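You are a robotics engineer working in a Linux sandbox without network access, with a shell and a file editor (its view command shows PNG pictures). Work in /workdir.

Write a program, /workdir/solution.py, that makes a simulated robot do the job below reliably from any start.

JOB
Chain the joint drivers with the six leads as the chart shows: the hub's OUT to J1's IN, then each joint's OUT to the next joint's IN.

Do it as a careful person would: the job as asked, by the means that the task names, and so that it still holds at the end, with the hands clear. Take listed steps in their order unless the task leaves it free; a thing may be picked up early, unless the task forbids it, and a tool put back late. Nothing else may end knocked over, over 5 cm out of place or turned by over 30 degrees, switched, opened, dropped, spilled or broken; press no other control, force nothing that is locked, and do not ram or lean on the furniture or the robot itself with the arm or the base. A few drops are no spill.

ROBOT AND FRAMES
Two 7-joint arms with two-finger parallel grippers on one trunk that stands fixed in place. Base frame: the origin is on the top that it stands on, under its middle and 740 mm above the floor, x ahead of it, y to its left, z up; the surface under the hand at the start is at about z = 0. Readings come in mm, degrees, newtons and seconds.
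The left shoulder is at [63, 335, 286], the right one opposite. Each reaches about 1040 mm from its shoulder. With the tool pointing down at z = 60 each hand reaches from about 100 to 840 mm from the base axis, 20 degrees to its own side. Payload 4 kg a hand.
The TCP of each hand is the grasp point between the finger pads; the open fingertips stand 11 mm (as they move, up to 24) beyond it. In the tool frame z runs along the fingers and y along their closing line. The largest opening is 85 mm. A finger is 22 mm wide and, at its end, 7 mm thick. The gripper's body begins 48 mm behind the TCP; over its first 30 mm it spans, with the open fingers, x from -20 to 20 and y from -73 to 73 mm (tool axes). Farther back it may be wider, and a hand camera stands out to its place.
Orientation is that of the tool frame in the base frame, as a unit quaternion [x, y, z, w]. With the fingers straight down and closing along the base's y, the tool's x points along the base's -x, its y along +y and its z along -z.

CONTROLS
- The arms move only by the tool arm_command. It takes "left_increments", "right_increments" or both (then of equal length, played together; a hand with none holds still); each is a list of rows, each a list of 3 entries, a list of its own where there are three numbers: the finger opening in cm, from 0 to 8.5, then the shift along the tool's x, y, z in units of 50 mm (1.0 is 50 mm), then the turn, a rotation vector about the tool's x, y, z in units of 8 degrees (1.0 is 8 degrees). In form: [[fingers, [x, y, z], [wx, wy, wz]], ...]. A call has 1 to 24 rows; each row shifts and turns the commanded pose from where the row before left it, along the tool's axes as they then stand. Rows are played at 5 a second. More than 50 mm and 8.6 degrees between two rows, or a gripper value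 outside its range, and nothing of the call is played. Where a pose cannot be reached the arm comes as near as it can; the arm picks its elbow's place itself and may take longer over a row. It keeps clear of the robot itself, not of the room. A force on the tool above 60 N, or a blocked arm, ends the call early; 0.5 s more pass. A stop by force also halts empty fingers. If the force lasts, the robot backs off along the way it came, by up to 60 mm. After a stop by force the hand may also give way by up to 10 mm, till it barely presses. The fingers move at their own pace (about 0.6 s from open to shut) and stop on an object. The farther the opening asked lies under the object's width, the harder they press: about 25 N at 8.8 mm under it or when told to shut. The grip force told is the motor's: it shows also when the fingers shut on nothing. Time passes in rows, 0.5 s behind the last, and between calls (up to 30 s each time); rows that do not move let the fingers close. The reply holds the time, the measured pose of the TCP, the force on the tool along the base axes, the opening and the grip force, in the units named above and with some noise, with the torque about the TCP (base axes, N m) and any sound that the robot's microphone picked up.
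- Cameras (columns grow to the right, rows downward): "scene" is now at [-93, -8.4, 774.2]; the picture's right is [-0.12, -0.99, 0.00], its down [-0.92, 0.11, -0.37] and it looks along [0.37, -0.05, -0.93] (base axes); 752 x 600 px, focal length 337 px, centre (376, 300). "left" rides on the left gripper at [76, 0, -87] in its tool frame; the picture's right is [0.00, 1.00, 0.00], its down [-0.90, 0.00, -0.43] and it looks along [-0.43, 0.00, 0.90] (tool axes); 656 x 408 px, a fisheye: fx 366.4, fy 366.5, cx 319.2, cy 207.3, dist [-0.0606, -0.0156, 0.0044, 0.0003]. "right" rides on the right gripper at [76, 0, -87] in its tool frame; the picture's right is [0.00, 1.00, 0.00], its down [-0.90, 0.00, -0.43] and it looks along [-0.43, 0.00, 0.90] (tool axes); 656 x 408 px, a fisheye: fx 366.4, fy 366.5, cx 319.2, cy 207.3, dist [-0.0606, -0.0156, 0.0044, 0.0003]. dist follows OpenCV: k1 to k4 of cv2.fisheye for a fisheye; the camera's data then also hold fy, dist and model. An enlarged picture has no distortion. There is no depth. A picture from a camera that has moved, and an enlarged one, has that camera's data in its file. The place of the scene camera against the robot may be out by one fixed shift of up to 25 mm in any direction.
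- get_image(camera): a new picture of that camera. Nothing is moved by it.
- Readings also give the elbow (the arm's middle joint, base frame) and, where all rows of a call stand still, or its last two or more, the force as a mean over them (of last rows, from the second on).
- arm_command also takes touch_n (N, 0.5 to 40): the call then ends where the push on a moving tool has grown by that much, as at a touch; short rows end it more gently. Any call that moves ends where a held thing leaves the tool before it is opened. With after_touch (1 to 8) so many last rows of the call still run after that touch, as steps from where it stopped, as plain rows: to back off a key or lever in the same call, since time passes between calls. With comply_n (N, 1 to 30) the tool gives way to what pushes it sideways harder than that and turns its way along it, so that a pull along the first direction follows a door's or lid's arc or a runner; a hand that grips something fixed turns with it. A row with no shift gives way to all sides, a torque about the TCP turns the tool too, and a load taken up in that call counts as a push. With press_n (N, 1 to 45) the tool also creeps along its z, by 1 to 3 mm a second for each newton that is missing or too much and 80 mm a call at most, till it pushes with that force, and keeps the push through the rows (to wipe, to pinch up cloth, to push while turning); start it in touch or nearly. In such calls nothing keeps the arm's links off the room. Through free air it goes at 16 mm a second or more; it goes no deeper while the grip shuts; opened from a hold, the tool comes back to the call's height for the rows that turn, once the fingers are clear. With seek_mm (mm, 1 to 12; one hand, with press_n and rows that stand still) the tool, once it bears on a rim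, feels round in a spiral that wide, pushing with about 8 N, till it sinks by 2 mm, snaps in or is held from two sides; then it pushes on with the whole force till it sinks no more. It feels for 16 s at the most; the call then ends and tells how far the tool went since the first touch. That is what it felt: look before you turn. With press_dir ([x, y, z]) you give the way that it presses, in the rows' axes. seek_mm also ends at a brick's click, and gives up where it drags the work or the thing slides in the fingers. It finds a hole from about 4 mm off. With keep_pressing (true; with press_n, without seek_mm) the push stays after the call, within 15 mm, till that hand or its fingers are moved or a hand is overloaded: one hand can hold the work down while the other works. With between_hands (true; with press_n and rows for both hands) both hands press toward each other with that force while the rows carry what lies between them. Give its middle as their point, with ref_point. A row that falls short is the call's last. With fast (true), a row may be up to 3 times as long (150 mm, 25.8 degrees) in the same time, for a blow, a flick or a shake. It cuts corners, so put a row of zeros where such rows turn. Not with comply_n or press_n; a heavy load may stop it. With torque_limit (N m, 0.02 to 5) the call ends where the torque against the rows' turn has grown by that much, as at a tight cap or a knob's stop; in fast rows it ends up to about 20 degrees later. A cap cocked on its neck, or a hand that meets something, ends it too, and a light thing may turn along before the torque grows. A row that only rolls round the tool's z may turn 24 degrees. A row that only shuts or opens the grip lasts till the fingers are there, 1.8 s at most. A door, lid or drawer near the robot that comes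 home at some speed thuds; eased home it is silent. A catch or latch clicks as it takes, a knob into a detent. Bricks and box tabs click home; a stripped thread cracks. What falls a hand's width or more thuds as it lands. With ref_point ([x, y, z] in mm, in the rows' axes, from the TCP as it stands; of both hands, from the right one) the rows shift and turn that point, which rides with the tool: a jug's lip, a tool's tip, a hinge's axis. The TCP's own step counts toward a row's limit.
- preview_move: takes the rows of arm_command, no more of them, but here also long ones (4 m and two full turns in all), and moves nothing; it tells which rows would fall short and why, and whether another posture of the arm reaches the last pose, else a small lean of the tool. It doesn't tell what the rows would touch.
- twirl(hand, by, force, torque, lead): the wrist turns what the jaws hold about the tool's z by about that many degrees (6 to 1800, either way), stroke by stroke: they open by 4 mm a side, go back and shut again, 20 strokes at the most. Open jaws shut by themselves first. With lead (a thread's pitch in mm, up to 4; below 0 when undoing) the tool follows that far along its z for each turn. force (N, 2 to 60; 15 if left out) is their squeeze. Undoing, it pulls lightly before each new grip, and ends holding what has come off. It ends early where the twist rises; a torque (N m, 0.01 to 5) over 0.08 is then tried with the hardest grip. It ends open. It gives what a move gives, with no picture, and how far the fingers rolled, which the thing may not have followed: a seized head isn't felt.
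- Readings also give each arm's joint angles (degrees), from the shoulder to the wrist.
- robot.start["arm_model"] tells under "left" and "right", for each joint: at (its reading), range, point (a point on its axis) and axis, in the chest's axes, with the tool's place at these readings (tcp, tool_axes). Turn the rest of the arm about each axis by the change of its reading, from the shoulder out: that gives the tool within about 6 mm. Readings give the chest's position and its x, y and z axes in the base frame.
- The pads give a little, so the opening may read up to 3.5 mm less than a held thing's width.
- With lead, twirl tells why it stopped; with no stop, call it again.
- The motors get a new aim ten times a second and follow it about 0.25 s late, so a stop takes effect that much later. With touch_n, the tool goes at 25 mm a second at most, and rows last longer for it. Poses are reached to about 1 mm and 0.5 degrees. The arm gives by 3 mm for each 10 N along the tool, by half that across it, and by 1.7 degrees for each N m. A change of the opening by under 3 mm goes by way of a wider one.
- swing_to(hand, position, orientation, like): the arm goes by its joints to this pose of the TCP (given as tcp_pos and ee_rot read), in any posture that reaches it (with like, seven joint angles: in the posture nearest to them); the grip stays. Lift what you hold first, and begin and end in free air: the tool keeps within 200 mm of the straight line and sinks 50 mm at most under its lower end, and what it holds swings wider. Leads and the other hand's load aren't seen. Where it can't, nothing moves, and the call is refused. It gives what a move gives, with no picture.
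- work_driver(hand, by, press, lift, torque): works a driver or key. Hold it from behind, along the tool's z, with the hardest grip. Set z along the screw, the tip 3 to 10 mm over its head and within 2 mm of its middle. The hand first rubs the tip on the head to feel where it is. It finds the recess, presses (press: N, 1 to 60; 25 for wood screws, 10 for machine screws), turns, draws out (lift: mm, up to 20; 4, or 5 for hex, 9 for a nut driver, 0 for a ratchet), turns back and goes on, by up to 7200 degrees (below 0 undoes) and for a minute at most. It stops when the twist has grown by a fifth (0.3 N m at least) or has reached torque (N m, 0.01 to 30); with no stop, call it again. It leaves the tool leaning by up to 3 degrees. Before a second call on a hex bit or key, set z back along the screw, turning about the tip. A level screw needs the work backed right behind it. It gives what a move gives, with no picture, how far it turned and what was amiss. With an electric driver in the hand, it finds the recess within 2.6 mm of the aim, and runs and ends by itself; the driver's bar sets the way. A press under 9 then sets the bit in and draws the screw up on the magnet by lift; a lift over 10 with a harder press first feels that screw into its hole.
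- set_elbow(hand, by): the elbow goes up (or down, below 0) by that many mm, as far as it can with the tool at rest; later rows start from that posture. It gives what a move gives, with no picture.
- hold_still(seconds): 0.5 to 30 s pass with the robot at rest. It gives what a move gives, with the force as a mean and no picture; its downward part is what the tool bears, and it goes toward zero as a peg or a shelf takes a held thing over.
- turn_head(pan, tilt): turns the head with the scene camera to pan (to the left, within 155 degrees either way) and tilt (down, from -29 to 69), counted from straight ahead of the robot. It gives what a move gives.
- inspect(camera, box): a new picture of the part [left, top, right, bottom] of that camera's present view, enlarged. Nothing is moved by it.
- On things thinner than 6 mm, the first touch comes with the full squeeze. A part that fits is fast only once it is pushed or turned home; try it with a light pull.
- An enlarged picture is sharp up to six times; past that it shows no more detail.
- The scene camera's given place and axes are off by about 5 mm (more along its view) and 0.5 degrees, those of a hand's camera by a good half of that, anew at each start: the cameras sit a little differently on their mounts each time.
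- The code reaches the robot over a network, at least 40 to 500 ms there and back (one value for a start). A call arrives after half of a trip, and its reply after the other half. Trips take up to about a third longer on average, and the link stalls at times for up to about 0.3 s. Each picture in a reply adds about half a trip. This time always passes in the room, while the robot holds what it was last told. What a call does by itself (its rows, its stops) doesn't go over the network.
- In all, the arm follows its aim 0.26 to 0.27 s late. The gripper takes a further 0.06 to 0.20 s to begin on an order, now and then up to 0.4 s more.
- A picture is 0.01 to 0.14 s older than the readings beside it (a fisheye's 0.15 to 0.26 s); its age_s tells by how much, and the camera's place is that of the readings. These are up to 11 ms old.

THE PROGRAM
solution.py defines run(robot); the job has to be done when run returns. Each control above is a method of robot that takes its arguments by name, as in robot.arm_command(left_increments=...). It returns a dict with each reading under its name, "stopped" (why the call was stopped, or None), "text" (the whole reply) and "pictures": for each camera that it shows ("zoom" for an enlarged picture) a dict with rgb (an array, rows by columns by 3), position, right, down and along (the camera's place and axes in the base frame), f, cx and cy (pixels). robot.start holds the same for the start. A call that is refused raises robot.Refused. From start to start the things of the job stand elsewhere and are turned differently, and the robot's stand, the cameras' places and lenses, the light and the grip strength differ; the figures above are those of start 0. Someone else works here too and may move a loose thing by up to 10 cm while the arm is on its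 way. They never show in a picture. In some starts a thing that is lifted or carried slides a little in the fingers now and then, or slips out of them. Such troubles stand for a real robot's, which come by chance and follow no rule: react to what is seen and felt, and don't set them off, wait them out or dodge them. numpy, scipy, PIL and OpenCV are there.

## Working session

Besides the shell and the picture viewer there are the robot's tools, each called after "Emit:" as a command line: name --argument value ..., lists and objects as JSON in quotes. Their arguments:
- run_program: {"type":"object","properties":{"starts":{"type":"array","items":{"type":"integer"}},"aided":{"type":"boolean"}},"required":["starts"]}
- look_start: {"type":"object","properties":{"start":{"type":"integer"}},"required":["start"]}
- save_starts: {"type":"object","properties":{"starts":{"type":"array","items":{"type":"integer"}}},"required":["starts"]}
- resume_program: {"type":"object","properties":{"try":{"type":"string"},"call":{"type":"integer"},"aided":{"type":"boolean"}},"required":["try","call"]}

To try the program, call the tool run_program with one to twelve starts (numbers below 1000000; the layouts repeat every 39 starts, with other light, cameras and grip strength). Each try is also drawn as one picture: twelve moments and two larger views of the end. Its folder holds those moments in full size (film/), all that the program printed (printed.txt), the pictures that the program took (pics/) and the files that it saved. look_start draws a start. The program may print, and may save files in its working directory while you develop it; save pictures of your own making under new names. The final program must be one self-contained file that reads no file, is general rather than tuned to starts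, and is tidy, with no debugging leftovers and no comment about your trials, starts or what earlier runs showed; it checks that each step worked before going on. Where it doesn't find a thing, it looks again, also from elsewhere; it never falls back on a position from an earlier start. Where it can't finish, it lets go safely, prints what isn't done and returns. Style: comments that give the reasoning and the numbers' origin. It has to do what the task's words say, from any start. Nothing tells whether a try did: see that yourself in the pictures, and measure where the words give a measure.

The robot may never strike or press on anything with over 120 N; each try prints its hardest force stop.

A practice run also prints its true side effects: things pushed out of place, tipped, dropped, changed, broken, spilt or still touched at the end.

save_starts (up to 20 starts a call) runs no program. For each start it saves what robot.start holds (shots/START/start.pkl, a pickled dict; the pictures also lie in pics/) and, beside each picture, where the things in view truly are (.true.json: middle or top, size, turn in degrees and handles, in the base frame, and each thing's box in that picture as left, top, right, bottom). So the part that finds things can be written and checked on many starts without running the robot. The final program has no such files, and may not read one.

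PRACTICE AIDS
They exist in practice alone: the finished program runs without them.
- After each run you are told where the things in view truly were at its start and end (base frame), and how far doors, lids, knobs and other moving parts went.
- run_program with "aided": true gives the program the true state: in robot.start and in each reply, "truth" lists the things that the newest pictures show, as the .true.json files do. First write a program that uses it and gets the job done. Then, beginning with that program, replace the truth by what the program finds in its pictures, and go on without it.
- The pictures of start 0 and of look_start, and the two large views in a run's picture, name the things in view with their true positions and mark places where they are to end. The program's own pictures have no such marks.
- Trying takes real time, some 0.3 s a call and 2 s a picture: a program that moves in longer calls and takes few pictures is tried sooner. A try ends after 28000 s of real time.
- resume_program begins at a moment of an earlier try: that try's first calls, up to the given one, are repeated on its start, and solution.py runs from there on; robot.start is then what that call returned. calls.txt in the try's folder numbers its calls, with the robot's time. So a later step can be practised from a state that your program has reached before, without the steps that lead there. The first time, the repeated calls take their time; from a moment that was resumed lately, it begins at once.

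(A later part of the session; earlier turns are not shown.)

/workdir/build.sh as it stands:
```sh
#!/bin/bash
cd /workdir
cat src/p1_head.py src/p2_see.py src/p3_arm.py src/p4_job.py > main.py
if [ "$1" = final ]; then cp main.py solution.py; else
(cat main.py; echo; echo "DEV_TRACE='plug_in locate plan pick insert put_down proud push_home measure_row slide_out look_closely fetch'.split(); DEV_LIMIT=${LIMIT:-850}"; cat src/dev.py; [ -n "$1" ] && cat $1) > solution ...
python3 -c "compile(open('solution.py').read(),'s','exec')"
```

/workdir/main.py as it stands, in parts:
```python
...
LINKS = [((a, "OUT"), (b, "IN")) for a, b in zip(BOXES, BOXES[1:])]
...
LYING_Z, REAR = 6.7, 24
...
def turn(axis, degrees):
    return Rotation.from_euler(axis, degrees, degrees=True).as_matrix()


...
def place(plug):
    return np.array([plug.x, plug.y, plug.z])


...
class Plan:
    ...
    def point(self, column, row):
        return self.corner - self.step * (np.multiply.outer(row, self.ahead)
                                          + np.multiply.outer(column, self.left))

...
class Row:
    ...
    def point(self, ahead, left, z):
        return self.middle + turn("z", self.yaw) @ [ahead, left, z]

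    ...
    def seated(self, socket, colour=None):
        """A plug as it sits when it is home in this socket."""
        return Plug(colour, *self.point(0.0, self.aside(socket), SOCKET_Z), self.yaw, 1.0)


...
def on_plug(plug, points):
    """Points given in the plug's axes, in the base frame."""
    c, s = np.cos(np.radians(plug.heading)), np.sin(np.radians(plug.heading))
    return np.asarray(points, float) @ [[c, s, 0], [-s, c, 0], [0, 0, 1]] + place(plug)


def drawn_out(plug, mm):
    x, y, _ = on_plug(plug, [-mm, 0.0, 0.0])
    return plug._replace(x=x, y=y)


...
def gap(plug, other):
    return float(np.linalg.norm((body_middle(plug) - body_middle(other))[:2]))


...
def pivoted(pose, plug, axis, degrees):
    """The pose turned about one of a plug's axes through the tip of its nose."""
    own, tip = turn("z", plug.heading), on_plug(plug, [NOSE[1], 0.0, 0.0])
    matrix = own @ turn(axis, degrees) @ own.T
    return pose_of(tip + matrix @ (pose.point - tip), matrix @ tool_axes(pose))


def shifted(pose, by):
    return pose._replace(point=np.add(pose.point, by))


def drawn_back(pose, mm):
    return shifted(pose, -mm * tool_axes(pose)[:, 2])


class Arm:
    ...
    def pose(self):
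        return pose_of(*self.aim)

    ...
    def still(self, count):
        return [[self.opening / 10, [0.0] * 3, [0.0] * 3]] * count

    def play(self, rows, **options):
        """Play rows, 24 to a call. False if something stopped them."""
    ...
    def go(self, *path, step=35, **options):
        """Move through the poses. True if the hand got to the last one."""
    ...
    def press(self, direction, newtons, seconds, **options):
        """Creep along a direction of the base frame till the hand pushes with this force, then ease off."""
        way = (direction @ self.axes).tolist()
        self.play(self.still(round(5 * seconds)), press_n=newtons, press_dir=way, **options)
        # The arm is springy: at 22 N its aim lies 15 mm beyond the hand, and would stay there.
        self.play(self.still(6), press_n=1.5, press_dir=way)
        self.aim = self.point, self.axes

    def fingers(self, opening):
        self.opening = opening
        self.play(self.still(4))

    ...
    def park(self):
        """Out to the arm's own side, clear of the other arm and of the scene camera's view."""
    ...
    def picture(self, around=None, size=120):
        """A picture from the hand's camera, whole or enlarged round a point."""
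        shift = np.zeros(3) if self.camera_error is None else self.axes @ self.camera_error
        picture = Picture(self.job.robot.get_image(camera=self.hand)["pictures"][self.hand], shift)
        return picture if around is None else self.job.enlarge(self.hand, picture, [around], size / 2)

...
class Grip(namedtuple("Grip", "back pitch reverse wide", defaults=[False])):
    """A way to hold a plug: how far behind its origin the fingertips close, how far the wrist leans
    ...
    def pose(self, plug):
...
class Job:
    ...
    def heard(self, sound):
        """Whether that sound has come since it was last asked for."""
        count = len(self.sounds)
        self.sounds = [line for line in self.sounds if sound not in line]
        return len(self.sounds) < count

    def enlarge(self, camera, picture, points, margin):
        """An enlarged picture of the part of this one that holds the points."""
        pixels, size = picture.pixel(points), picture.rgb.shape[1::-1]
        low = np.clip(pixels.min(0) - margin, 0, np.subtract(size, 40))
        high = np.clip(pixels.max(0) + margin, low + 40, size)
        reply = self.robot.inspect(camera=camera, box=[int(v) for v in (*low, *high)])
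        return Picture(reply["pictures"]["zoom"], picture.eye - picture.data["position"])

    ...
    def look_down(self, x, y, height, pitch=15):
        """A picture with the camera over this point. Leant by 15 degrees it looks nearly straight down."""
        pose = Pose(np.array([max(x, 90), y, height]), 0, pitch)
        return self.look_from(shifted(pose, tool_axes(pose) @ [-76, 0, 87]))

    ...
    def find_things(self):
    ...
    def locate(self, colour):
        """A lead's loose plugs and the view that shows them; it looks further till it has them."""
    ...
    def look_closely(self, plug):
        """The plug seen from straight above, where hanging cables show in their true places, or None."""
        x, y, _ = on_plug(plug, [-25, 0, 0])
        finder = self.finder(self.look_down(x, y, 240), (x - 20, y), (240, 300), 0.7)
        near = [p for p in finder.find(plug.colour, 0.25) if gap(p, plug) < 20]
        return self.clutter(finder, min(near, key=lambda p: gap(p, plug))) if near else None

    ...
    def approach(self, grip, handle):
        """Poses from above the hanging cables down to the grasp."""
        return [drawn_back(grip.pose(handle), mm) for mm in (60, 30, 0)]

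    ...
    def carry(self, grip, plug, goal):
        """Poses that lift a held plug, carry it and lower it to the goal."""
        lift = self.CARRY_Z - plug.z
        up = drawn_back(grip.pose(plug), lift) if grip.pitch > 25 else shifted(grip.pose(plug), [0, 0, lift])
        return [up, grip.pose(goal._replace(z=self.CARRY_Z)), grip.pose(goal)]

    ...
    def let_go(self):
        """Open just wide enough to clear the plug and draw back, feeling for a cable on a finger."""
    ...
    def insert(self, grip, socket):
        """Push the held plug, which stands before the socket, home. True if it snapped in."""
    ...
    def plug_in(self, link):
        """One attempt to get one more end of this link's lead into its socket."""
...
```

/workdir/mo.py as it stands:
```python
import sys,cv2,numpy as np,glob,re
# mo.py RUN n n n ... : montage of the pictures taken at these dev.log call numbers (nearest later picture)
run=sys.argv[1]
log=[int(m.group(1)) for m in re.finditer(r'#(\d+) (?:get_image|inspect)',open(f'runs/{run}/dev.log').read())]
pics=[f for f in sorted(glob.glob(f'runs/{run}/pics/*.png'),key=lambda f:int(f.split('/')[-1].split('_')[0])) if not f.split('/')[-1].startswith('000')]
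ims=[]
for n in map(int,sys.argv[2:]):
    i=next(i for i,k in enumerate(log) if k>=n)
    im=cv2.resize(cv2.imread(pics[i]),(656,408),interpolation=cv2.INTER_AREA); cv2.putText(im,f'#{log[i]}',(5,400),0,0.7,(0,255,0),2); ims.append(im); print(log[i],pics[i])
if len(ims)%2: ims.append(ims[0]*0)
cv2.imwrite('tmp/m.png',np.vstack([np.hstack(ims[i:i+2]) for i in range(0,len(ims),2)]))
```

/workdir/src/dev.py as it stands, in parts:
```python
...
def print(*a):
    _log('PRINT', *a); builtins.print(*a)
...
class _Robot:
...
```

View /workdir/tmp/m.png

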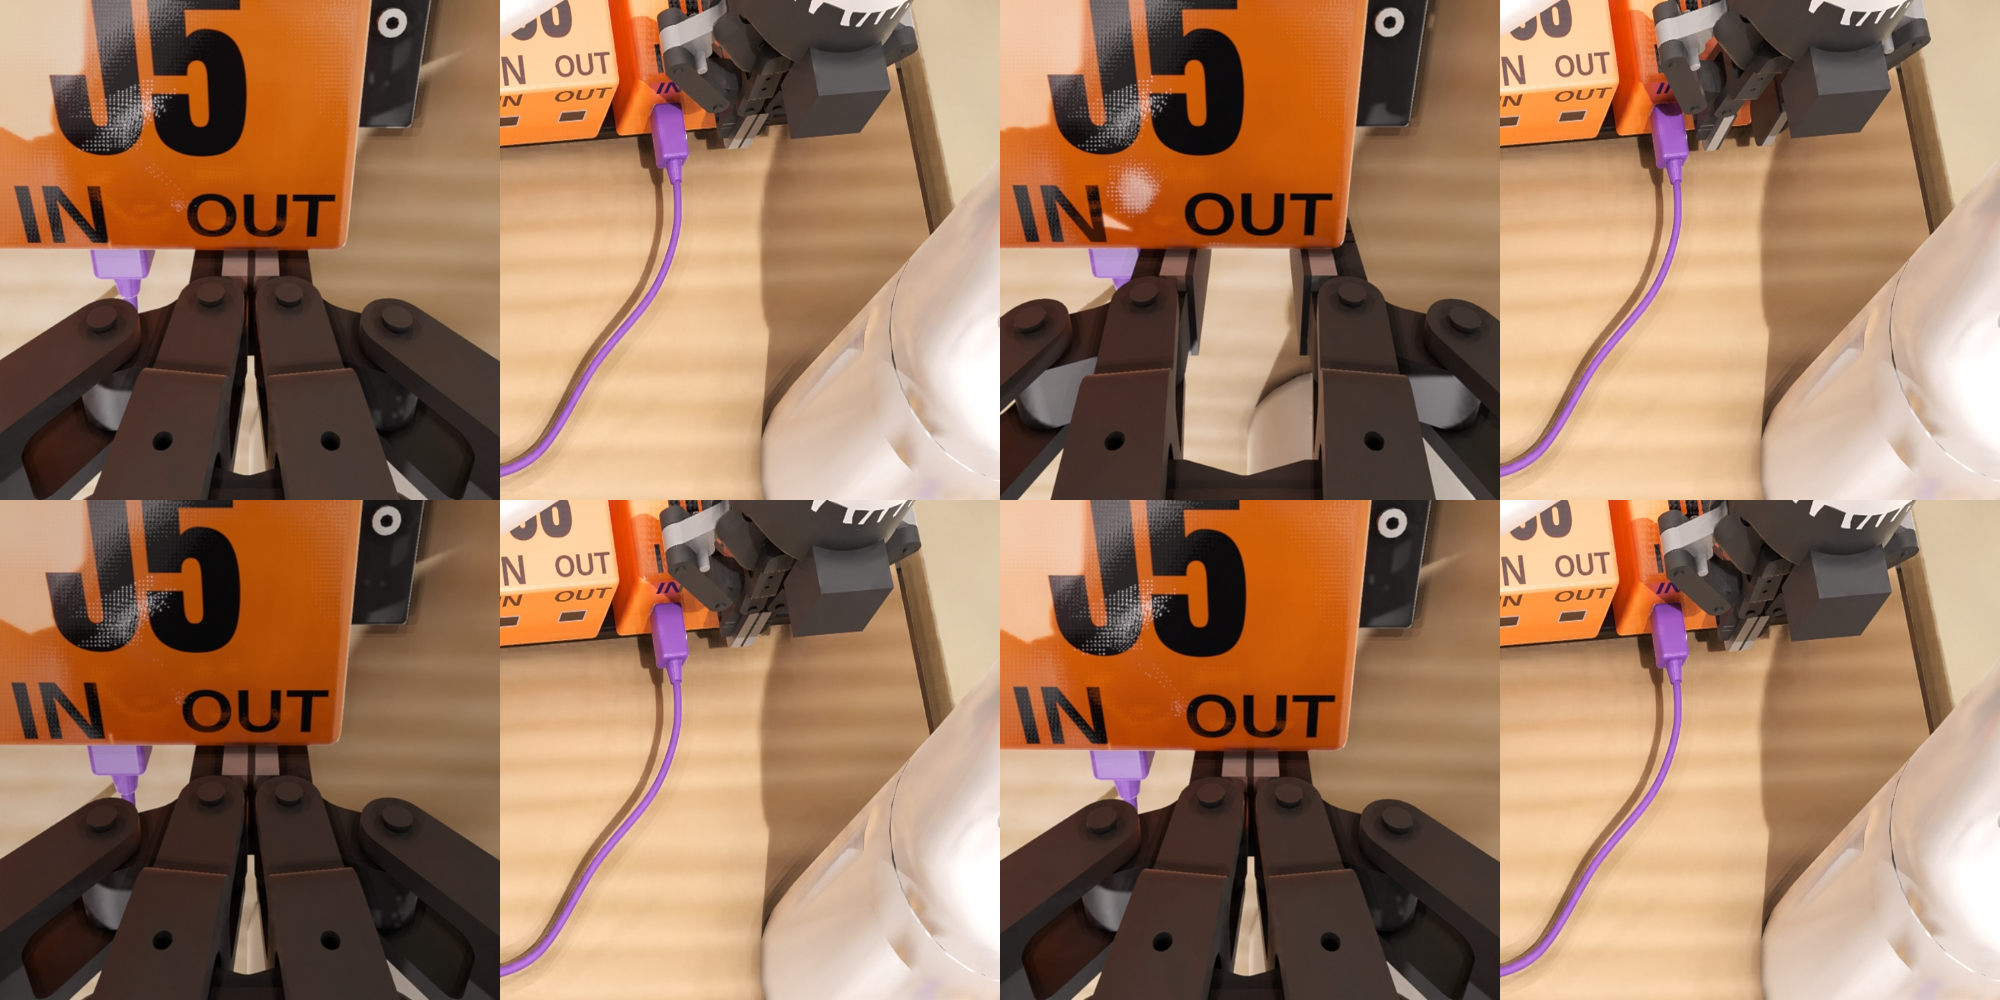

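```bash
cd /workdir && cat > tmp/x_jam.py <<'EOF'

def run(robot):
    r = _Robot(robot)
    job = Job(r)
    for arm in job.arms[::-1]: arm.park()
    job.find_things()
    link = LINKS[0]; job.leads[link] = 'white'
    job.let_go = lambda: None
    job.check = lambda s: None
    job.plug_in(link)
    move = job.tried[-1]; arm, grip, socket = move.arm, move.grip, move.socket
    home, before = job.row.seated(socket), job.before(socket)
    ahead = turn("z", job.row.yaw)[:, 0]
    def out(): return round(float((grip.pose(home).point - arm.point) @ ahead), 1)
    def rel(pose, plug, x, deg):   # turn about a point x along the plug
        return pivoted(pose, drawn_out(plug, 12 - x), "y", deg)
    def wiggle(degs, n=22, **o):
        tip = on_plug(home, [0, 0, 0]); ref = ((tip - arm.point) @ arm.axes).tolist()
        axis = turn("z", job.row.yaw)[:, 1] @ arm.axes
        rows = arm.still(3); a = 0
        for d in degs:
            k = int(abs(d - a) / 2)
            rows += [[arm.opening / 10, [0, 0, 0], (axis * (d - a) / k / 8).tolist()]] * k; a = d
        way = (ahead @ arm.axes).tolist()
        arm.play(rows[:24], press_n=n, press_dir=way, ref_point=ref, **o)
        arm.play(arm.still(6), press_n=1.5, press_dir=way)
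        arm.aim = arm.point, arm.axes
    def hard(): arm.press(ahead, 40, 2.0)
    def comply(): arm.press(ahead, 22, 4.0, comply_n=1)
    def light():
        arm.fingers(12.0); arm.press(ahead, 22, 2.0); arm.fingers(0.0); arm.press(ahead, 22, 2.0)
    def regrip():
        arm.fingers(20.0); arm.go(drawn_out_pose()); arm.fingers(0.0); arm.press(ahead, 22, 2.0)
    def drawn_out_pose(): return grip.pose(drawn_out(home, out()))
    def behind():
        arm.fingers(20.0); o = out()
        arm.go(shifted(grip._replace(back=38).pose(drawn_out(home, o)), [0, 0, -3]), step=5)
        arm.fingers(10.0); arm.press(ahead, 22, 2.0)
        print('   behind at', round(out() - 38 + grip.back + 3, 1))
        arm.go(shifted(arm.pose, -2 * ahead)); arm.fingers(20.0); arm.go(grip.pose(home), step=5); arm.fingers(0.0)
    S = dict(hard=hard, comply=comply, plus=lambda: wiggle([10, 0]), minus=lambda: wiggle([-10, 0]), light=light, regrip=regrip, behind=behind)
    sign = 1 if robot.start['left_tcp_pos'][0] > 543 and robot.start['left_tcp_pos'][0] < 544 else -1
    print('grip', grip, 'sign', sign)
    for name, f in S.items():
        tilt = 12 * sign
        arm.fingers(22.0); arm.go(rel(grip.pose(drawn_out(home, 6)), drawn_out(home, 6), -grip.back, -tilt), step=4); arm.fingers(0.0)
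        held = arm.pose
        arm.go(shifted(held, -17 * ahead), step=4)
        arm.go(pivoted(arm.pose, before, "y", tilt), step=4)
        job.heard('snap'); p0 = arm.point
        arm.press(ahead, 22, 2.4)
        d1 = (arm.point - p0) @ ahead; s1 = job.heard('snap')
        try: f()
        except r.Refused as e: print('refused', e)
        s2 = job.heard('snap')
        print(name, 'first', round(17 - d1, 1), s1, 'then', round(17 - (arm.point - p0) @ ahead, 1), s2)
        if not (s1 or s2):
            arm.go(shifted(held, -17 * ahead), step=4); arm.press(ahead, 22, 2.4)
            if not job.heard('snap'):
                print('  reseat', job.insert(grip, socket))
EOF
LIMIT=5000 ./build.sh tmp/x_jam.py; python3 sm.py 020_start0,020_start2,020_start12 0 1
```

```text
== 020_start0
0 L29 #25 t53 r whi(165,102,h-16,0.88) HUBO c0.0 g14/0 dir in
== 020_start2
0 L33 #29 t51 r whi(196,84,h15,0.91) J1I c0.0 g14/0 dir in
== 020_start12
0 L29 #25 t31 r whi(181,173,h27,0.91) HUBO c0.0 g14/0 dir in
```

Emit:
run_program --starts '[0,12]'

```text
start 0: the program ran to its end; ended at 616 s after 229 calls; force stops 0; side effects: none; picture: runs/022_start0/film.png
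truly, at the start (base frame, mm): red lead middle [40.0, 149.0, 6.0]; red plug middle [115.0, 219.0, 7.0], turned -66.0 degrees; red plug middle [147.0, 184.0, 7.0], turned -61.0 degrees; white lead middle [47.0, 111.0, 3.0]; white plug middle [157.0, 106.0, 7.0], turned -106.0 degrees; white plug middle [138.0, 59.0, 7.0], turned -99.0 degrees; blue lead middle [95.0, -31.0, 3.0]; blue plug middle [199.0, -1.0, 7.0], turned -88.0 degrees; blue plug middle [201.0, -53.0, 7.0], turned -88.0 degrees; yellow lead middle [74.0, -109.0, 3.0]; yellow plug middle [181.0, -95.0, 7.0], turned -97.0 degrees; yellow plug middle [175.0, -147.0, 7.0], turned -97.0 degrees; green lead middle [122.0, -219.0, 3.0]; green plug middle [228.0, -199.0, 7.0], turned -94.0 degrees; green plug middle [225.0, -251.0, 7.0], turned -94.0 degrees; purple lead middle [123.0, -362.0, 3.0]
truly, at the end (base frame, mm): red lead middle [30.0, 192.0, 3.0]; red plug middle [127.0, 228.0, 7.0], turned -88.0 degrees; red plug middle [141.0, 187.0, 7.0], turned -84.0 degrees; white lead middle [112.0, 172.0, 4.0]; white plug middle [237.0, 186.0, 7.0], turned -101.0 degrees; white plug middle [155.0, 53.0, 7.0], turned -147.0 degrees; blue lead middle [95.0, -31.0, 3.0]; blue plug middle [199.0, -1.0, 7.0], turned -88.0 degrees; blue plug middle [201.0, -53.0, 7.0], turned -88.0 degrees; yellow lead middle [74.0, -109.0, 3.0]; yellow plug middle [181.0, -95.0, 7.0], turned -97.0 degrees; yellow plug middle [175.0, -147.0, 7.0], turned -97.0 degrees; green lead middle [122.0, -219.0, 3.0]; green plug middle [228.0, -199.0, 7.0], turned -94.0 degrees; green plug middle [225.0, -251.0, 7.0], turned -94.0 degrees; purple lead middle [123.0, -362.0, 3.0]
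grip Grip(back=14, pitch=0, reverse=False, wide=True) sign 1
hard first 5.9 False then -8.6 True
comply first 7.3 False then 4.2 False
plus first 6.1 False then 2.3 False
minus first 6.2 False then 0.6 True
light first 5.9 False then -9.6 False
  reseat False
regrip first -8.0 False then -7.9 False
  reseat False
   behind at -24.7
behind first -9.8 False then -6.3 False
  reseat False

start 12: the program ran to its end; ended at 235 s after 140 calls; force stops 0; side effects: bus white lead a is still touched; picture: runs/022_start12/film.png
truly, at the start (base frame, mm): red lead middle [95.0, 269.0, 3.0]; red plug middle [193.0, 316.0, 7.0], turned -78.0 degrees; red plug middle [203.0, 266.0, 7.0], turned -78.0 degrees; white lead middle [89.0, 101.0, 3.0]; white plug middle [173.0, 170.0, 7.0], turned -63.0 degrees; white plug middle [194.0, 123.0, 7.0], turned -68.0 degrees; blue lead middle [50.0, 17.0, 3.0]; blue plug middle [150.0, 43.0, 7.0], turned -91.0 degrees; blue plug middle [160.0, 3.0, 7.0], turned -85.0 degrees; yellow lead middle [45.0, -50.0, 3.0]; yellow plug middle [153.0, -38.0, 7.0], turned -98.0 degrees; yellow plug middle [146.0, -89.0, 7.0], turned -98.0 degrees; green lead middle [48.0, -167.0, 3.0]; green plug middle [154.0, -144.0, 7.0], turned -92.0 degrees; green plug middle [152.0, -196.0, 7.0], turned -92.0 degrees; purple lead middle [86.0, -254.0, 3.0]
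truly, at the end (base frame, mm): red lead middle [95.0, 269.0, 3.0]; red plug middle [193.0, 316.0, 7.0], turned -78.0 degrees; red plug middle [203.0, 266.0, 7.0], turned -78.0 degrees; white lead middle [137.0, 221.0, 14.0]; white plug middle [257.0, 248.0, 40.0], turned -89.0 degrees; white plug middle [206.0, 125.0, 7.0], turned -126.0 degrees; blue lead middle [50.0, 17.0, 3.0]; blue plug middle [150.0, 43.0, 7.0], turned -91.0 degrees; blue plug middle [160.0, 3.0, 7.0], turned -85.0 degrees; yellow lead middle [45.0, -50.0, 3.0]; yellow plug middle [153.0, -38.0, 7.0], turned -98.0 degrees; yellow plug middle [146.0, -89.0, 7.0], turned -98.0 degrees; green lead middle [48.0, -167.0, 3.0]; green plug middle [154.0, -144.0, 7.0], turned -92.0 degrees; green plug middle [152.0, -196.0, 7.0], turned -92.0 degrees; purple lead middle [86.0, -254.0, 3.0]
grip Grip(back=14, pitch=0, reverse=False, wide=True) sign -1
hard first 4.8 False then -8.0 True
comply first 5.9 False then -2.5 True
plus first 6.4 False then 0.4 True
minus first 4.2 False then 1.9 False
light first 3.0 False then -8.1 True
regrip first 3.7 False then -4.6 True
   behind at 0.6
behind first 6.4 False then -5.5 True
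```

```bash
cd /workdir && sed -n 237,350p runs/020_start21/dev.log | grep -v preview | cut -c1-200; python3 mo.py 020_start21 163 197 206 285 315 340
```

```text
> plug_in [[J1 OUT] [J2 IN]] 
> locate blue 
   #162 t256 arm_c r  [160.8 -67.7 215.8] F [ 0.2  0.6 -0.9] w 84.9 q [ 41  10 -16 117 -11  62 129]  
   #163 t256 arm_c r  [160.8 -67.6 215.7] F [0.2 0.4 0.2] w 84.9 q [ 41  10 -16 117 -11  62 129]  
   #164 t258 arm_c r  [161.9 -67.6 216.7] F [0.2 0.4 0. ] w 84.9 q [ 41  10 -16 117 -11  62 129]  
   #165 get_image {'camera': 'right'}
< locate [[blu(142.9,-67.7,7,h32.5,s0.98) blu(112.3,-25.5,7,h37.0,s0.98)] _]
> plan [[C:blu(142.9,-67.7,7,h32.5,s0.98) [J1 OUT] 36.6] [C:blu(112.3,-25.5,7,h37.0,s0.98) [J2 IN] 0.0]] [right left] 
   #166 t263 arm_c r  [233.    9.5 379.4] F [-0.5 -0.3  0. ] w 84.9 q [ 48  10 -18  82   3  88 114]  
   #167 t264 arm_c r  [232.9   9.5 379.4] F [0.1 0.5 0.4] w 84.9 q [ 48  10 -18  82   3  88 114]  
   #168 t265 arm_c r  [228.9  10.1 380.6] F [-0.4 -0.1  0.6] w 84.9 q [ 48  10 -19  83   3  88 113]  
   #169 t270 swing r  [ 330.  -599.9  380. ] F [-0.2 -0.6  0.6] w 84.9 q [-46  10  -2  82   0  88 135]  
   #170 t275 swing l  [229.4   0.  340.2] F [ 0.7  0.3 -0.3] w 85.3 q [ 58   9  -6  91   1  80 116]  
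   #171 t277 arm_c l  [196.4  -2.5 239.6] F [-0.4 -0.3  0.5] w 85.3 q [ 63  12  -5 107   1  62 112]  
   #172 t278 arm_c l  [196.5  -2.4 239.8] F [ 0.  -0.1  0. ] w 85.3 q [ 63  11  -5 107   1  62 112]  
   #173 t279 arm_c l  [200.5   0.8 239.7] F [ 0.3 -0.5 -0.2] w 85.3 q [ 63  11  -5 107   2  62 112]  
   #174 t281 arm_c l  [200.5   0.8 239.6] F [-0.2  1.1  0.6] w 0.2 q [ 63  11  -5 107   2  62 112]  
   #175 get_image {'camera': 'left'}
   #176 inspect {'camera': 'left', 'box': [262, 212, 382, 332]}
< plan [M(33.2 left blu(112.3,-25.5,7,h37.0,s0.98) ('J2', 'IN') G(135, -20, False, True) False) [P(240.0,-119.0,170.0,y-0,p0) P(240.0,-119.0,170.0,y39,p-20)]]
> look_closely blu(112.3,-25.5,7,h37.0,s0.98) 
   #179 t283 arm_c l  [145.5 -38.2 135.9] F [ 0.2 -0.2  0.2] w 85.3 q [ 58  27 -11 110 -12  50 120]  
   #180 t284 arm_c l  [145.6 -38.1 136.2] F [ 0.8  0.2 -0.1] w 85.3 q [ 58  27 -11 110 -12  50 120]  
   #181 t285 arm_c l  [143.9 -39.9 136.1] F [ 0.1 -0.2  0. ] w 85.3 q [ 58  27 -11 109 -12  50 120]  
   #182 get_image {'camera': 'left'}
< look_closely C:blu(114.0,-26.4,7,h36.2,s0.98)
> plan [[C:blu(114.0,-26.4,7,h36.2,s0.98) [J2 IN] 0.0]] [right left] 
< plan [M(15.2 left blu(114.0,-26.4,7,h36.2,s0.98) ('J2', 'IN') G(24, 40, False, False) False) []]
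> pick M(15.2 left blu(114.0,-26.4,7,h36.2,s0.98) ('J2', 'IN') G(24, 40, False, False) False) [] 
   #184 t290 arm_c l  [140.2  -8.9  72.8] F [-0.6  0.7 -0.4] w 22.0 q [ 25  41 -24 129 -53  30 150]  
   #185 t290 arm_c l  [140.   -8.9  72.7] F [0.5 0.3 0.2] w 22.0 q [ 25  41 -24 129 -53  30 150]  
   #186 t292 arm_c l  [137.9  -8.5  72.9] F [-0.3 -0.3  0.7] w 22.0 q [ 25  41 -25 130 -54  30 150]  
   #187 t295 arm_c l {'touch_n': 6} [106.4 -31.3  27.5] F [ 0.   0.4 -0.2] w 22.0 q [ 24  53 -36 130 -60  13 155]  
   #188 t297 arm_c l  [106.4 -31.3  27.5] F [ 0.5 -0.3  0. ] w 15.1 q [ 24  53 -36 130 -60  13 155]  
< pick True
> put_down M(15.2 left blu(114.0,-26.4,7,h36.2,s0.98) ('J2', 'IN') G(24, 40, False, False) False) C:blu(112.3,-25.5,7,h37.0,s0.98) blu(142.9,-67.7,7,h32.5,s0.98) 
   #190 t303 arm_c l  [111.4  82.8  91.2] F [-0.2  0.  -0.1] w 14.6 q [ 28  39 -22 124 -21  49 148]  
   #191 t304 arm_c l  [111.4  82.7  91.3] F [ 0.3 -1.  -0.4] w 14.6 q [ 28  39 -22 124 -21  49 148]  
   #192 t307 arm_c l {'touch_n': 5} [111.8  81.9  28.4] F [ 0.7 -0.9 -0.2] w 14.6 q [ 30  49 -21 124 -20  39 152]  
< put_down None
   #193 t308 arm_c l  [111.8  81.9  28.5] F [ 0.9 -1.1  1.7] w 21.8 q [ 30  49 -21 124 -20  39 152]  
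   #194 t312 arm_c l {'touch_n': 5} [149.7  82.7  74.7] F [-0.6 -0.3 -0.5] w 21.8 q [ 27  42 -19 119 -18  52 150]  
< plug_in None
> plug_in [[J1 OUT] [J2 IN]] 
> locate blue 
   #195 t313 arm_c l  [149.5  81.3 111.4] F [ 0.8 -0.3  0.2] w 21.8 q [ 26  37 -20 118 -18  57 148]  
   #196 t314 arm_c l  [149.5  81.3 111.2] F [ 0.4 -0.2  0.3] w 21.8 q [ 26  37 -20 118 -18  57 148]  
   #197 t315 arm_c l  [150.4  82.3 109.3] F [ 0.5  0.  -0.1] w 21.8 q [ 26  37 -19 118 -19  57 150]  
   #199 t317 arm_c l  [162.4  79.  215.3] F [-0.2  0.4  0. ] w 84.9 q [ 36   9 -20 118 -11  62 130]  
   #200 t317 arm_c l  [162.5  78.9 215.1] F [-0.4  0.   0.2] w 84.9 q [ 36   9 -20 118 -11  62 130]  
   #201 t318 arm_c l  [162.7  82.1 216.5] F [0.3 0.2 0.3] w 84.9 q [ 35   9 -20 118 -11  62 130]  
   #202 get_image {'camera': 'left'}
< locate [[blu(133.5,86.5,7,h14.0,s0.96) blu(204.6,-103.8,7,h-11.0,s0.73)] _]
> plan [[C:blu(204.6,-103.8,7,h-11.0,s0.73) [J1 OUT] 0.0] [C:blu(133.5,86.5,7,h14.0,s0.96) [J2 IN] 0.0]] [right left] 
< plan [M(7.0 left blu(204.6,-103.8,7,h-11.0,s0.73) ('J1', 'OUT') G(14, -10, False, False) True) []]
> look_closely blu(204.6,-103.8,7,h-11.0,s0.73) 
   #205 t322 arm_c l  [231.3 -97.5 136.4] F [-0.6 -0.9  0. ] w 84.9 q [ 48  37 -18  91  -3  59 118]  
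   #206 get_image {'camera': 'left'}
< look_closely C:blu(204.5,-102.2,7,h-9.0,s0.96)
> plan [[C:blu(204.5,-102.2,7,h-9.0,s0.96) [J1 OUT] 0.0]] [right left] 
< plan [M(4.4 left blu(204.5,-102.2,7,h-9.0,s0.96) ('J1', 'OUT') G(14, -10, False, False) True) []]
> pick M(4.4 left blu(204.5,-102.2,7,h-9.0,s0.96) ('J1', 'OUT') G(14, -10, False, False) True) [] 
   #208 t325 arm_c l  [176.  -94.7  88.1] F [ 0.3 -0.4  0.6] w 21.7 q [ 79  33  -3 109  19  37  92]  
   #209 t326 arm_c l  [176.3 -94.7  88.2] F [ 0.1  0.1 -1.4] w 21.7 q [ 79  33  -3 109  19  37  92]  
   #210 t327 arm_c l  [175.8 -98.1  86.9] F [0.  0.2 0.1] w 21.7 q [ 79  33  -3 109  19  36  92]  
   #211 t330 arm_c l {'touch_n': 6} [185.8 -98.8  32. ] F [1.2 1.  1.1] w 21.7 q [ 79  40  -1 110  22  28  90] stopped in row 14 (left hand): the force on the tool changed by as much as was asked; the
< pick False
   #212 t332 arm_c l  [185.7 -99.   32. ] F [-0.6  0.3  0.8] w 21.7 q [ 79  40  -1 110  22  28  90]  
   #213 t335 arm_c l {'touch_n': 5} [175.2 -97.1  91.5] F [-0.2  0.5  0.1] w 21.7 q [ 78  32  -4 109  20  37  91]  
< plug_in None
> plug_in [[J1 OUT] [J2 IN]] 
> locate blue 
   #214 t336 arm_c l  [175.3 -96.9 111. ] F [ 0.  -0.5  0.3] w 21.7 q [ 77  30  -6 108  20  40  92]  
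   #216 t338 arm_c l  [164.1  -8.3 217.5] F [-0.2 -1.2 -0.2] w 85.3 q [ 49  18 -15 106 -10  64 121]  
   #217 t339 arm_c l  [164.1  -8.4 217.3] F [-0.1  0.5 -0.5] w 85.3 q [ 49  18 -15 106 -10  64 121]  
   #218 t340 arm_c l  [162.   -9.2 216.3] F [0.6 0.5 0.2] w 85.3 q [ 50  18 -15 106 -10  63 120]  
   #219 get_image {'camera': 'left'}
   #221 t342 arm_c l  [209.2 -68.  231.6] F [-0.6  0.   0.1] w 85.3 q [ 60  21 -13  96   5  64 106]  
   #222 t343 arm_c l  [209.2 -68.1 231.7] F [ 0.5 -0.1  0.7] w 85.3 q [ 60  21 -13  96   5  64 106]  
   #223 t344 arm_c l  [213.1 -68.5 233.1] F [-0.5  0.  -0.6] w 85.3 q [ 60  21 -13  96   5  64 106]  
   #224 get_image {'camera': 'left'}
< locate [[blu(203.8,-102.4,7,h-9.0,s0.87) blu(132.5,86.7,7,h6.0,s0.84)] _]
> plan [[C:blu(203.8,-102.4,7,h-9.0,s0.87) [J1 OUT] 0.0] [C:blu(132.5,86.7,7,h6.0,s0.84) [J2 IN] 0.0]] [right left] 
< plan [M(11.4 left blu(203.8,-102.4,7,h-9.0,s0.87) ('J1', 'OUT') G(17, 0, False, False) True) []]
> look_closely blu(203.8,-102.4,7,h-9.0,s0.87) 
   #227 t347 arm_c l  [229.6 -97.8 135.6] F [0.  0.5 0.2] w 85.3 q [ 50  37 -15  91  -5  60 120]  
   #228 get_image {'camera': 'left'}
< look_closely C:blu(204.3,-102.6,7,h-9.0,s0.97)
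> plan [[C:blu(204.3,-102.6,7,h-9.0,s0.97) [J1 OUT] 0.0]] [right left] 
< plan [M(9.4 left blu(204.3,-102.6,7,h-9.0,s0.97) ('J1', 'OUT') G(17, 0, False, False) True) []]
> pick M(9.4 left blu(204.3,-102.6,7,h-9.0,s0.97) ('J1', 'OUT') G(17, 0, False, False) True) [] 
   #230 t350 arm_c l  [188.1 -98.9  90.1] F [ 0.2  0.1 -0.8] w 22.3 q [ 66  35 -10 103   8  43 108]  
   #231 t351 arm_c l  [188.3 -98.9  90.2] F [ 0.  -1.4 -0.3] w 22.3 q [ 66  35 -10 103   8  43 108]  
   #232 t352 arm_c l  [ 188.3 -100.6   87.7] F [-0.2  0.8  0.5] w 22.3 q [ 66  35 -10 103   8  42 108]  
   #233 t355 arm_c l {'touch_n': 6} [ 188.3 -102.3   37. ] F [ 0.3 -0.2  1. ] w 22.3 q [ 68  41  -8 105   9  35 108] stopped in row 13 (left hand): the force on the tool changed by as much as was aske
< pick False
   #234 t356 arm_c l  [ 188.2 -102.4   37. ] F [0.9 0.7 0. ] w 22.3 q [ 68  41  -8 105   9  35 108]  
   #235 t359 arm_c l {'touch_n': 5} [ 190.1 -102.4   96.6] F [0.1 0.3 0. ] w 22.3 q [ 66  35 -10 102   8  44 108]  
< plug_in None
> plug_in [[J1 OUT] [J2 IN]] 
165 runs/020_start21/pics/195_right.png
202 runs/020_start21/pics/236_left.png
206 runs/020_start21/pics/240_left.png
288 runs/020_start21/pics/327_left.png
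318 runs/020_start21/pics/359_left.png
343 runs/020_start21/pics/385_left.png
```

View /workdir/tmp/m.png

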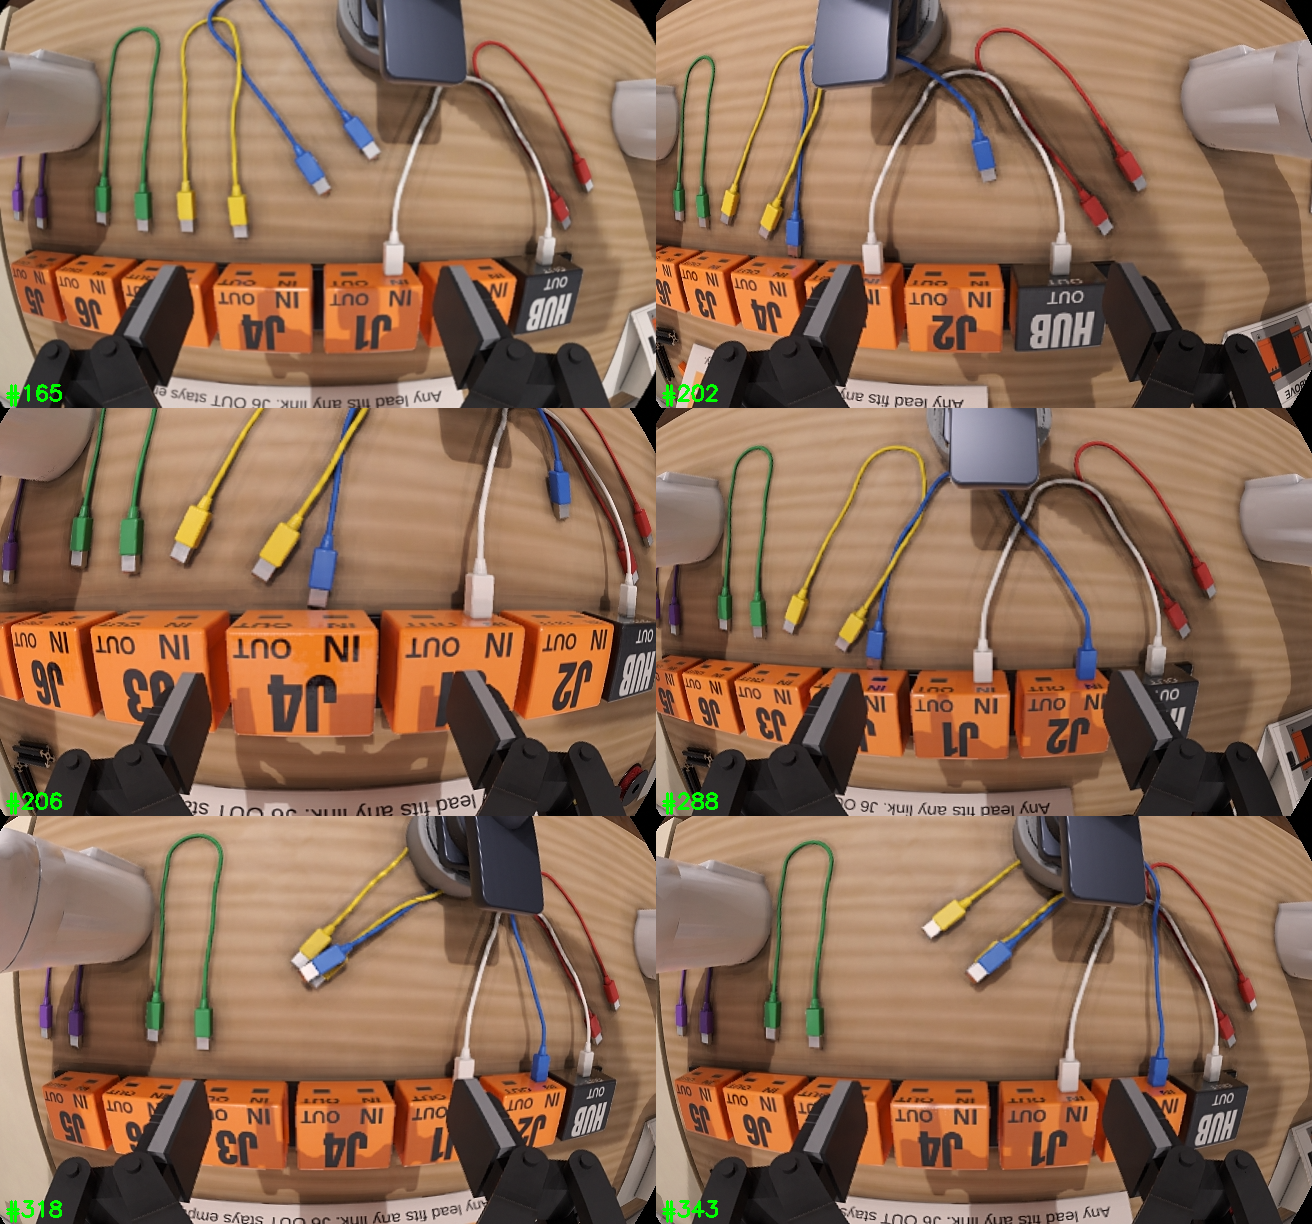

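```bash
cd /workdir && grep -n "w [0-9]\.[0-9] " runs/020_start21/dev.log | head -8 | cut -c1-120; for r in runs/020_*; do grep -B1 "^< pick True" $r/dev.log | grep -o " w [0-9]\.[0-9] " ; done | sort | uniq -c; cat > tmp/x_seek.py <<'EOF'

def run(robot):
    r = _Robot(robot)
    job = Job(r)
    for arm in job.arms[::-1]: arm.park()
    job.find_things()
    arm = job.arm
    def see(colour, i):
        plugs, _ = job.locate(colour)
        p = sorted(plugs, key=lambda p: p.y)[i]
        return job.look_closely(p).plug
    def shot(name, p):
        pic = job.look_down(p.x - 10, p.y, 200)
        cv2.imwrite(name, job.enlarge(arm.hand, pic, [place(p)], 80).rgb[:, :, ::-1])
    def descend(p, grip):
        above, _, grasp = job.approach(grip, p)
        arm.opening = grip.opening
        arm.go(above)
        ok = arm.go(grasp, step=5, touch_n=6)
        print('  descent', ok, np.round(arm.point - grasp.point, 1))
        if not ok:
            arm.play(arm.still(5), press_n=6, seek_mm=5)
            print('  seek', np.round(arm.point - grasp.point, 1), job.readings['stopped'][:90])
            arm.aim = arm.point, arm.axes
            arm.go(shifted(arm.pose, [0, 0, grasp.point[2] - arm.point[2]]), step=5)
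        arm.fingers(0.0)
        print('  width', arm.width)
    grip = Grip(14, 0, False)
    g = see('green', 1)
    for k, off in enumerate((5.5, -8)):
        p = see('yellow', 0)
        x, y, _ = on_plug(p, [0, off, 0])
        print('own edge', off)
        descend(p._replace(x=x, y=y), grip)
        job.let_go()
        shot(f's{k}.png', p)
    p = see('yellow', 0)
    descend(p, grip)
    for k, sep in enumerate((24, 21, 18)):
        # lay it beside the green one
        x, y, _ = on_plug(g, [0, 32, 0]); spot = g._replace(x=x, y=y, colour='yellow', z=LYING_Z + 1)
        arm.go(*job.carry(grip, p, spot), step=20)
        x, y, _ = on_plug(g, [0, sep, 0]); spot = spot._replace(x=x, y=y)
        arm.go(shifted(grip.pose(spot), [0, 0, 9]), step=5)
        arm.opening = 17.0; arm.play(arm.still(4)); arm.go(drawn_back(arm.pose, 60), step=10)
        p = see('yellow', 0)
        shot(f's{2 + 2 * k}.png', p)
        print('neighbour', sep, round(gap(p, g), 1))
        descend(p, grip)
        cv2.imwrite(f's{3 + 2 * k}.png', arm.picture(arm.point + arm.axes @ [0, 0, 20], 240).rgb[:, :, ::-1])
        job.let_go()
        g = see('green', 1); p = see('yellow', 0)
        descend(p, grip)
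    job.let_go()
EOF
LIMIT=5000 ./build.sh tmp/x_seek.py
```

```text
14:   #13 t36 arm_c r  [200.2   0.5 241.5] F [0.4 0.  0.3] w 0.0 q [ 61  12  -7 107   2  62 112]  
145:   #103 t163 arm_c r  [35.4 97.8 27.6] F [-0.7 -1.1  0.1] w 2.7 q [102  49   5  91   6  58  22]  
149:   #105 t166 arm_c r {'touch_n': 7} [ 54.6 105.8  28.9] F [-0.4  1.2  0. ] w 2.7 q [100  50   5  89   7  59  24]  
150:   #106 t167 arm_c r  [ 54.4 105.9  29.1] F [1.  0.5 1.1] w 2.7 q [100  50   5  89   7  59  24]  
180:   #124 t199 arm_c r  [ 49.4 106.   27. ] F [0.4 0.2 0.2] w 2.6 q [103  50   8  90   4  58  28]  
184:   #126 t203 arm_c r {'touch_n': 7} [ 95.3 126.7  29.7] F [-0.1  0.2  0.2] w 2.6 q [98 51  9 86  6 59 32]  
254:   #174 t281 arm_c l  [200.5   0.8 239.6] F [-0.2  1.1  0.6] w 0.2 q [ 63  11  -5 107   2  62 112]  
447:   #307 t457 arm_c l  [167.2 -98.7  28.1] F [-1.  -0.3  4. ] w 6.2 q [ 62  44 -12 102  -1  40 121]  
      2  w 2.4 
      2  w 2.5 
      3  w 2.6 
      1  w 2.7 
      2  w 2.9 
      1  w 3.0 
      1  w 3.1 
      4  w 3.2 
      1  w 3.3 
      1  w 3.4 
      1  w 6.2 
      2  w 6.4 
      1  w 8.4 
```

Emit:
run_program --starts '[0]'

```text
start 0: the program crashed; ended at 133 s after 63 calls; force stops 1, the hardest at 63 N; side effects: none; picture: runs/023_start0/film.png
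truly, at the start (base frame, mm): red lead middle [40.0, 149.0, 6.0]; red plug middle [115.0, 219.0, 7.0], turned -66.0 degrees; red plug middle [147.0, 184.0, 7.0], turned -61.0 degrees; white lead middle [47.0, 111.0, 3.0]; white plug middle [157.0, 106.0, 7.0], turned -106.0 degrees; white plug middle [138.0, 59.0, 7.0], turned -99.0 degrees; blue lead middle [95.0, -31.0, 3.0]; blue plug middle [199.0, -1.0, 7.0], turned -88.0 degrees; blue plug middle [201.0, -53.0, 7.0], turned -88.0 degrees; yellow lead middle [74.0, -109.0, 3.0]; yellow plug middle [181.0, -95.0, 7.0], turned -97.0 degrees; yellow plug middle [175.0, -147.0, 7.0], turned -97.0 degrees; green lead middle [122.0, -219.0, 3.0]; green plug middle [228.0, -199.0, 7.0], turned -94.0 degrees; green plug middle [225.0, -251.0, 7.0], turned -94.0 degrees; purple lead middle [123.0, -362.0, 3.0]
truly, at the end (base frame, mm): red lead middle [40.0, 149.0, 6.0]; red plug middle [115.0, 219.0, 7.0], turned -66.0 degrees; red plug middle [147.0, 184.0, 7.0], turned -61.0 degrees; white lead middle [47.0, 111.0, 3.0]; white plug middle [157.0, 106.0, 7.0], turned -106.0 degrees; white plug middle [138.0, 59.0, 7.0], turned -99.0 degrees; blue lead middle [95.0, -31.0, 3.0]; blue plug middle [199.0, -1.0, 7.0], turned -88.0 degrees; blue plug middle [201.0, -53.0, 7.0], turned -88.0 degrees; yellow lead middle [74.0, -109.0, 3.0]; yellow plug middle [181.0, -95.0, 7.0], turned -97.0 degrees; yellow plug middle [175.0, -147.0, 7.0], turned -97.0 degrees; green lead middle [122.0, -219.0, 3.0]; green plug middle [228.0, -199.0, 7.0], turned -94.0 degrees; green plug middle [225.0, -251.0, 7.0], turned -94.0 degrees; purple lead middle [123.0, -362.0, 3.0]
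own edge 5.5
  descent False [ 29.1 -59.1  96.6]
Traceback (most recent call last):
  File "solution.py", line 1527, in run
    descend(p._replace(x=x, y=y), grip)
    ~~~~~~~^^^^^^^^^^^^^^^^^^^^^^^^^^^^
  File "solution.py", line 1516, in descend
    print('  seek', np.round(arm.point - grasp.point, 1), job.readings['stopped'][:90])
                                                          ~~~~~~~~~~~~~~~~~~~~~~~^^^^^
TypeError: 'NoneType' object is not subscriptable
```

```bash
cd /workdir && tail -22 runs/023_start0/dev.log | cut -c1-260; for r in runs/020_*; do grep -B1 "^< pick True" $r/dev.log | grep " w [68]\.[0-9] " | sed "s|^|$r|" | cut -c1-120; done
```

```text
   #47 t98 arm_c l  [ 213.1 -121.8  217.4] F [ 0.2 -0.8 -0.7] w 85.0 q [ 56  32 -10  82  -9  73 118]  
   #48 t99 arm_c l  [ 213.3 -122.1  217.2] F [-0.2 -1.2 -0.6] w 85.0 q [ 56  32 -10  82  -9  73 118]  
   #49 t100 arm_c l  [ 212.2 -123.3  216.4] F [-0.2  0.   0.1] w 85.0 q [ 57  32 -10  82  -9  72 118]  
   #50 get_image {'camera': 'left'}
< locate [[yel(185.0,-148.4,7,h-6.0,s0.86) yel(190.8,-96.5,7,h-6.0,s0.85)] _]
> look_closely yel(185.0,-148.4,7,h-6.0,s0.86) 
   #51 preview l every row is in reach
   #52 t104 arm_c l  [ 212.  -145.3  137.8] F [ 0.4 -1.2 -0.5] w 85.0 q [ 59  40  -9  84  -9  63 119]  
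   #53 t105 arm_c l  [ 212.1 -145.3  138.1] F [-1.  -0.2  0. ] w 85.0 q [ 59  40  -9  84  -9  63 119]  
   #54 t106 arm_c l  [ 210.9 -146.   136.1] F [-0.3 -1.1  0.1] w 85.0 q [ 59  40  -9  84  -9  63 119]  
   #55 get_image {'camera': 'left'}
< look_closely C:yel(185.0,-148.3,7,h-6.8,s0.88)
PRINT own edge 5.5
   #56 t113 arm_c r  [ 200.4 -200.5  124.8] F [0.3 0.3 0.8] w 22.6 q [-12   6 -51 146   2  27 115] stopped in row 17 (left hand): the force on the tool passed its limit at 63 N (the readings are from after the stop) (hand on the other arm); the commanded pose 
   #57 t114 arm_c r {'touch_n': 6} [ 200.8 -200.2  125.1] F [-0.8  0.1  0.3] w 22.6 q [-13   6 -52 146   3  27 114]  stops so far: 1, the hardest at 63 N
   #58 t115 arm_c r {'touch_n': 6} [ 200.8 -200.2  125.1] F [-0.3  1.2 -0.3] w 22.6 q [-13   6 -52 146   3  27 114]  stops so far: 1, the hardest at 63 N
   #59 t116 arm_c r  [ 200.8 -200.2  125.1] F [0.6 1.1 0.3] w 22.6 q [-13   6 -52 146   3  27 114]  stops so far: 1, the hardest at 63 N
   #60 t118 arm_c r {'touch_n': 6} [ 200.8 -200.2  125.1] F [-0.1 -0.7 -0.4] w 22.6 q [-13   6 -52 146   3  27 114]  stops so far: 1, the hardest at 63 N
   #61 t119 arm_c r {'touch_n': 6} [ 200.8 -200.2  125.1] F [ 0.9 -0.3 -0.9] w 22.6 q [-13   6 -52 146   3  27 114]  stops so far: 1, the hardest at 63 N
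   #62 t120 arm_c r  [ 200.8 -200.2  125.1] F [-0.3  0.2  0.7] w 22.6 q [-13   6 -52 146   3  27 114]  stops so far: 1, the hardest at 63 N
PRINT   descent False [ 29.1 -59.1  96.6]
   #63 t133 arm_c r {'press_n': 6, 'seek_mm': 5} [ 200.8 -200.2  125.1] F [ 0.1 -1.2  0.1] w 22.6 q [-13   6 -52 146   3  27 114]  stops so far: 1, the hardest at 63 N
runs/020_start18   #157 t271 arm_c r  [115.4 -98.6  30.4] F [-0.1 -0.2  0.8] w 6.4 q [ 31  38 -24 144 -48   9 152]  
runs/020_start2   #402 t672 arm_c l  [ 142.6 -196.7   27.6] F [-0.5 -0.7  1.9] w 8.4 q [ 84  45   9  98 -22  30  45]  
runs/020_start21   #307 t457 arm_c l  [167.2 -98.7  28.1] F [-1.  -0.3  4. ] w 6.2 q [ 62  44 -12 102  -1  40 121]  
runs/020_start5   #450 t675 arm_c l  [ 103.6 -242.5   26.3] F [-1.9  0.1  3.2] w 6.4 q [ 62  50 -18 102 -43  15  95]  
```

```bash
cd /workdir && sed -i 's/^    arm = job.arm$/    arm = job.arms[1]; job.use(arm)/; s/job.readings\[.stopped.\]\[:90\]/str(job.readings["stopped"])[:90]/' tmp/x_seek.py && LIMIT=5000 ./build.sh tmp/x_seek.py
```

```text
(no output)
```

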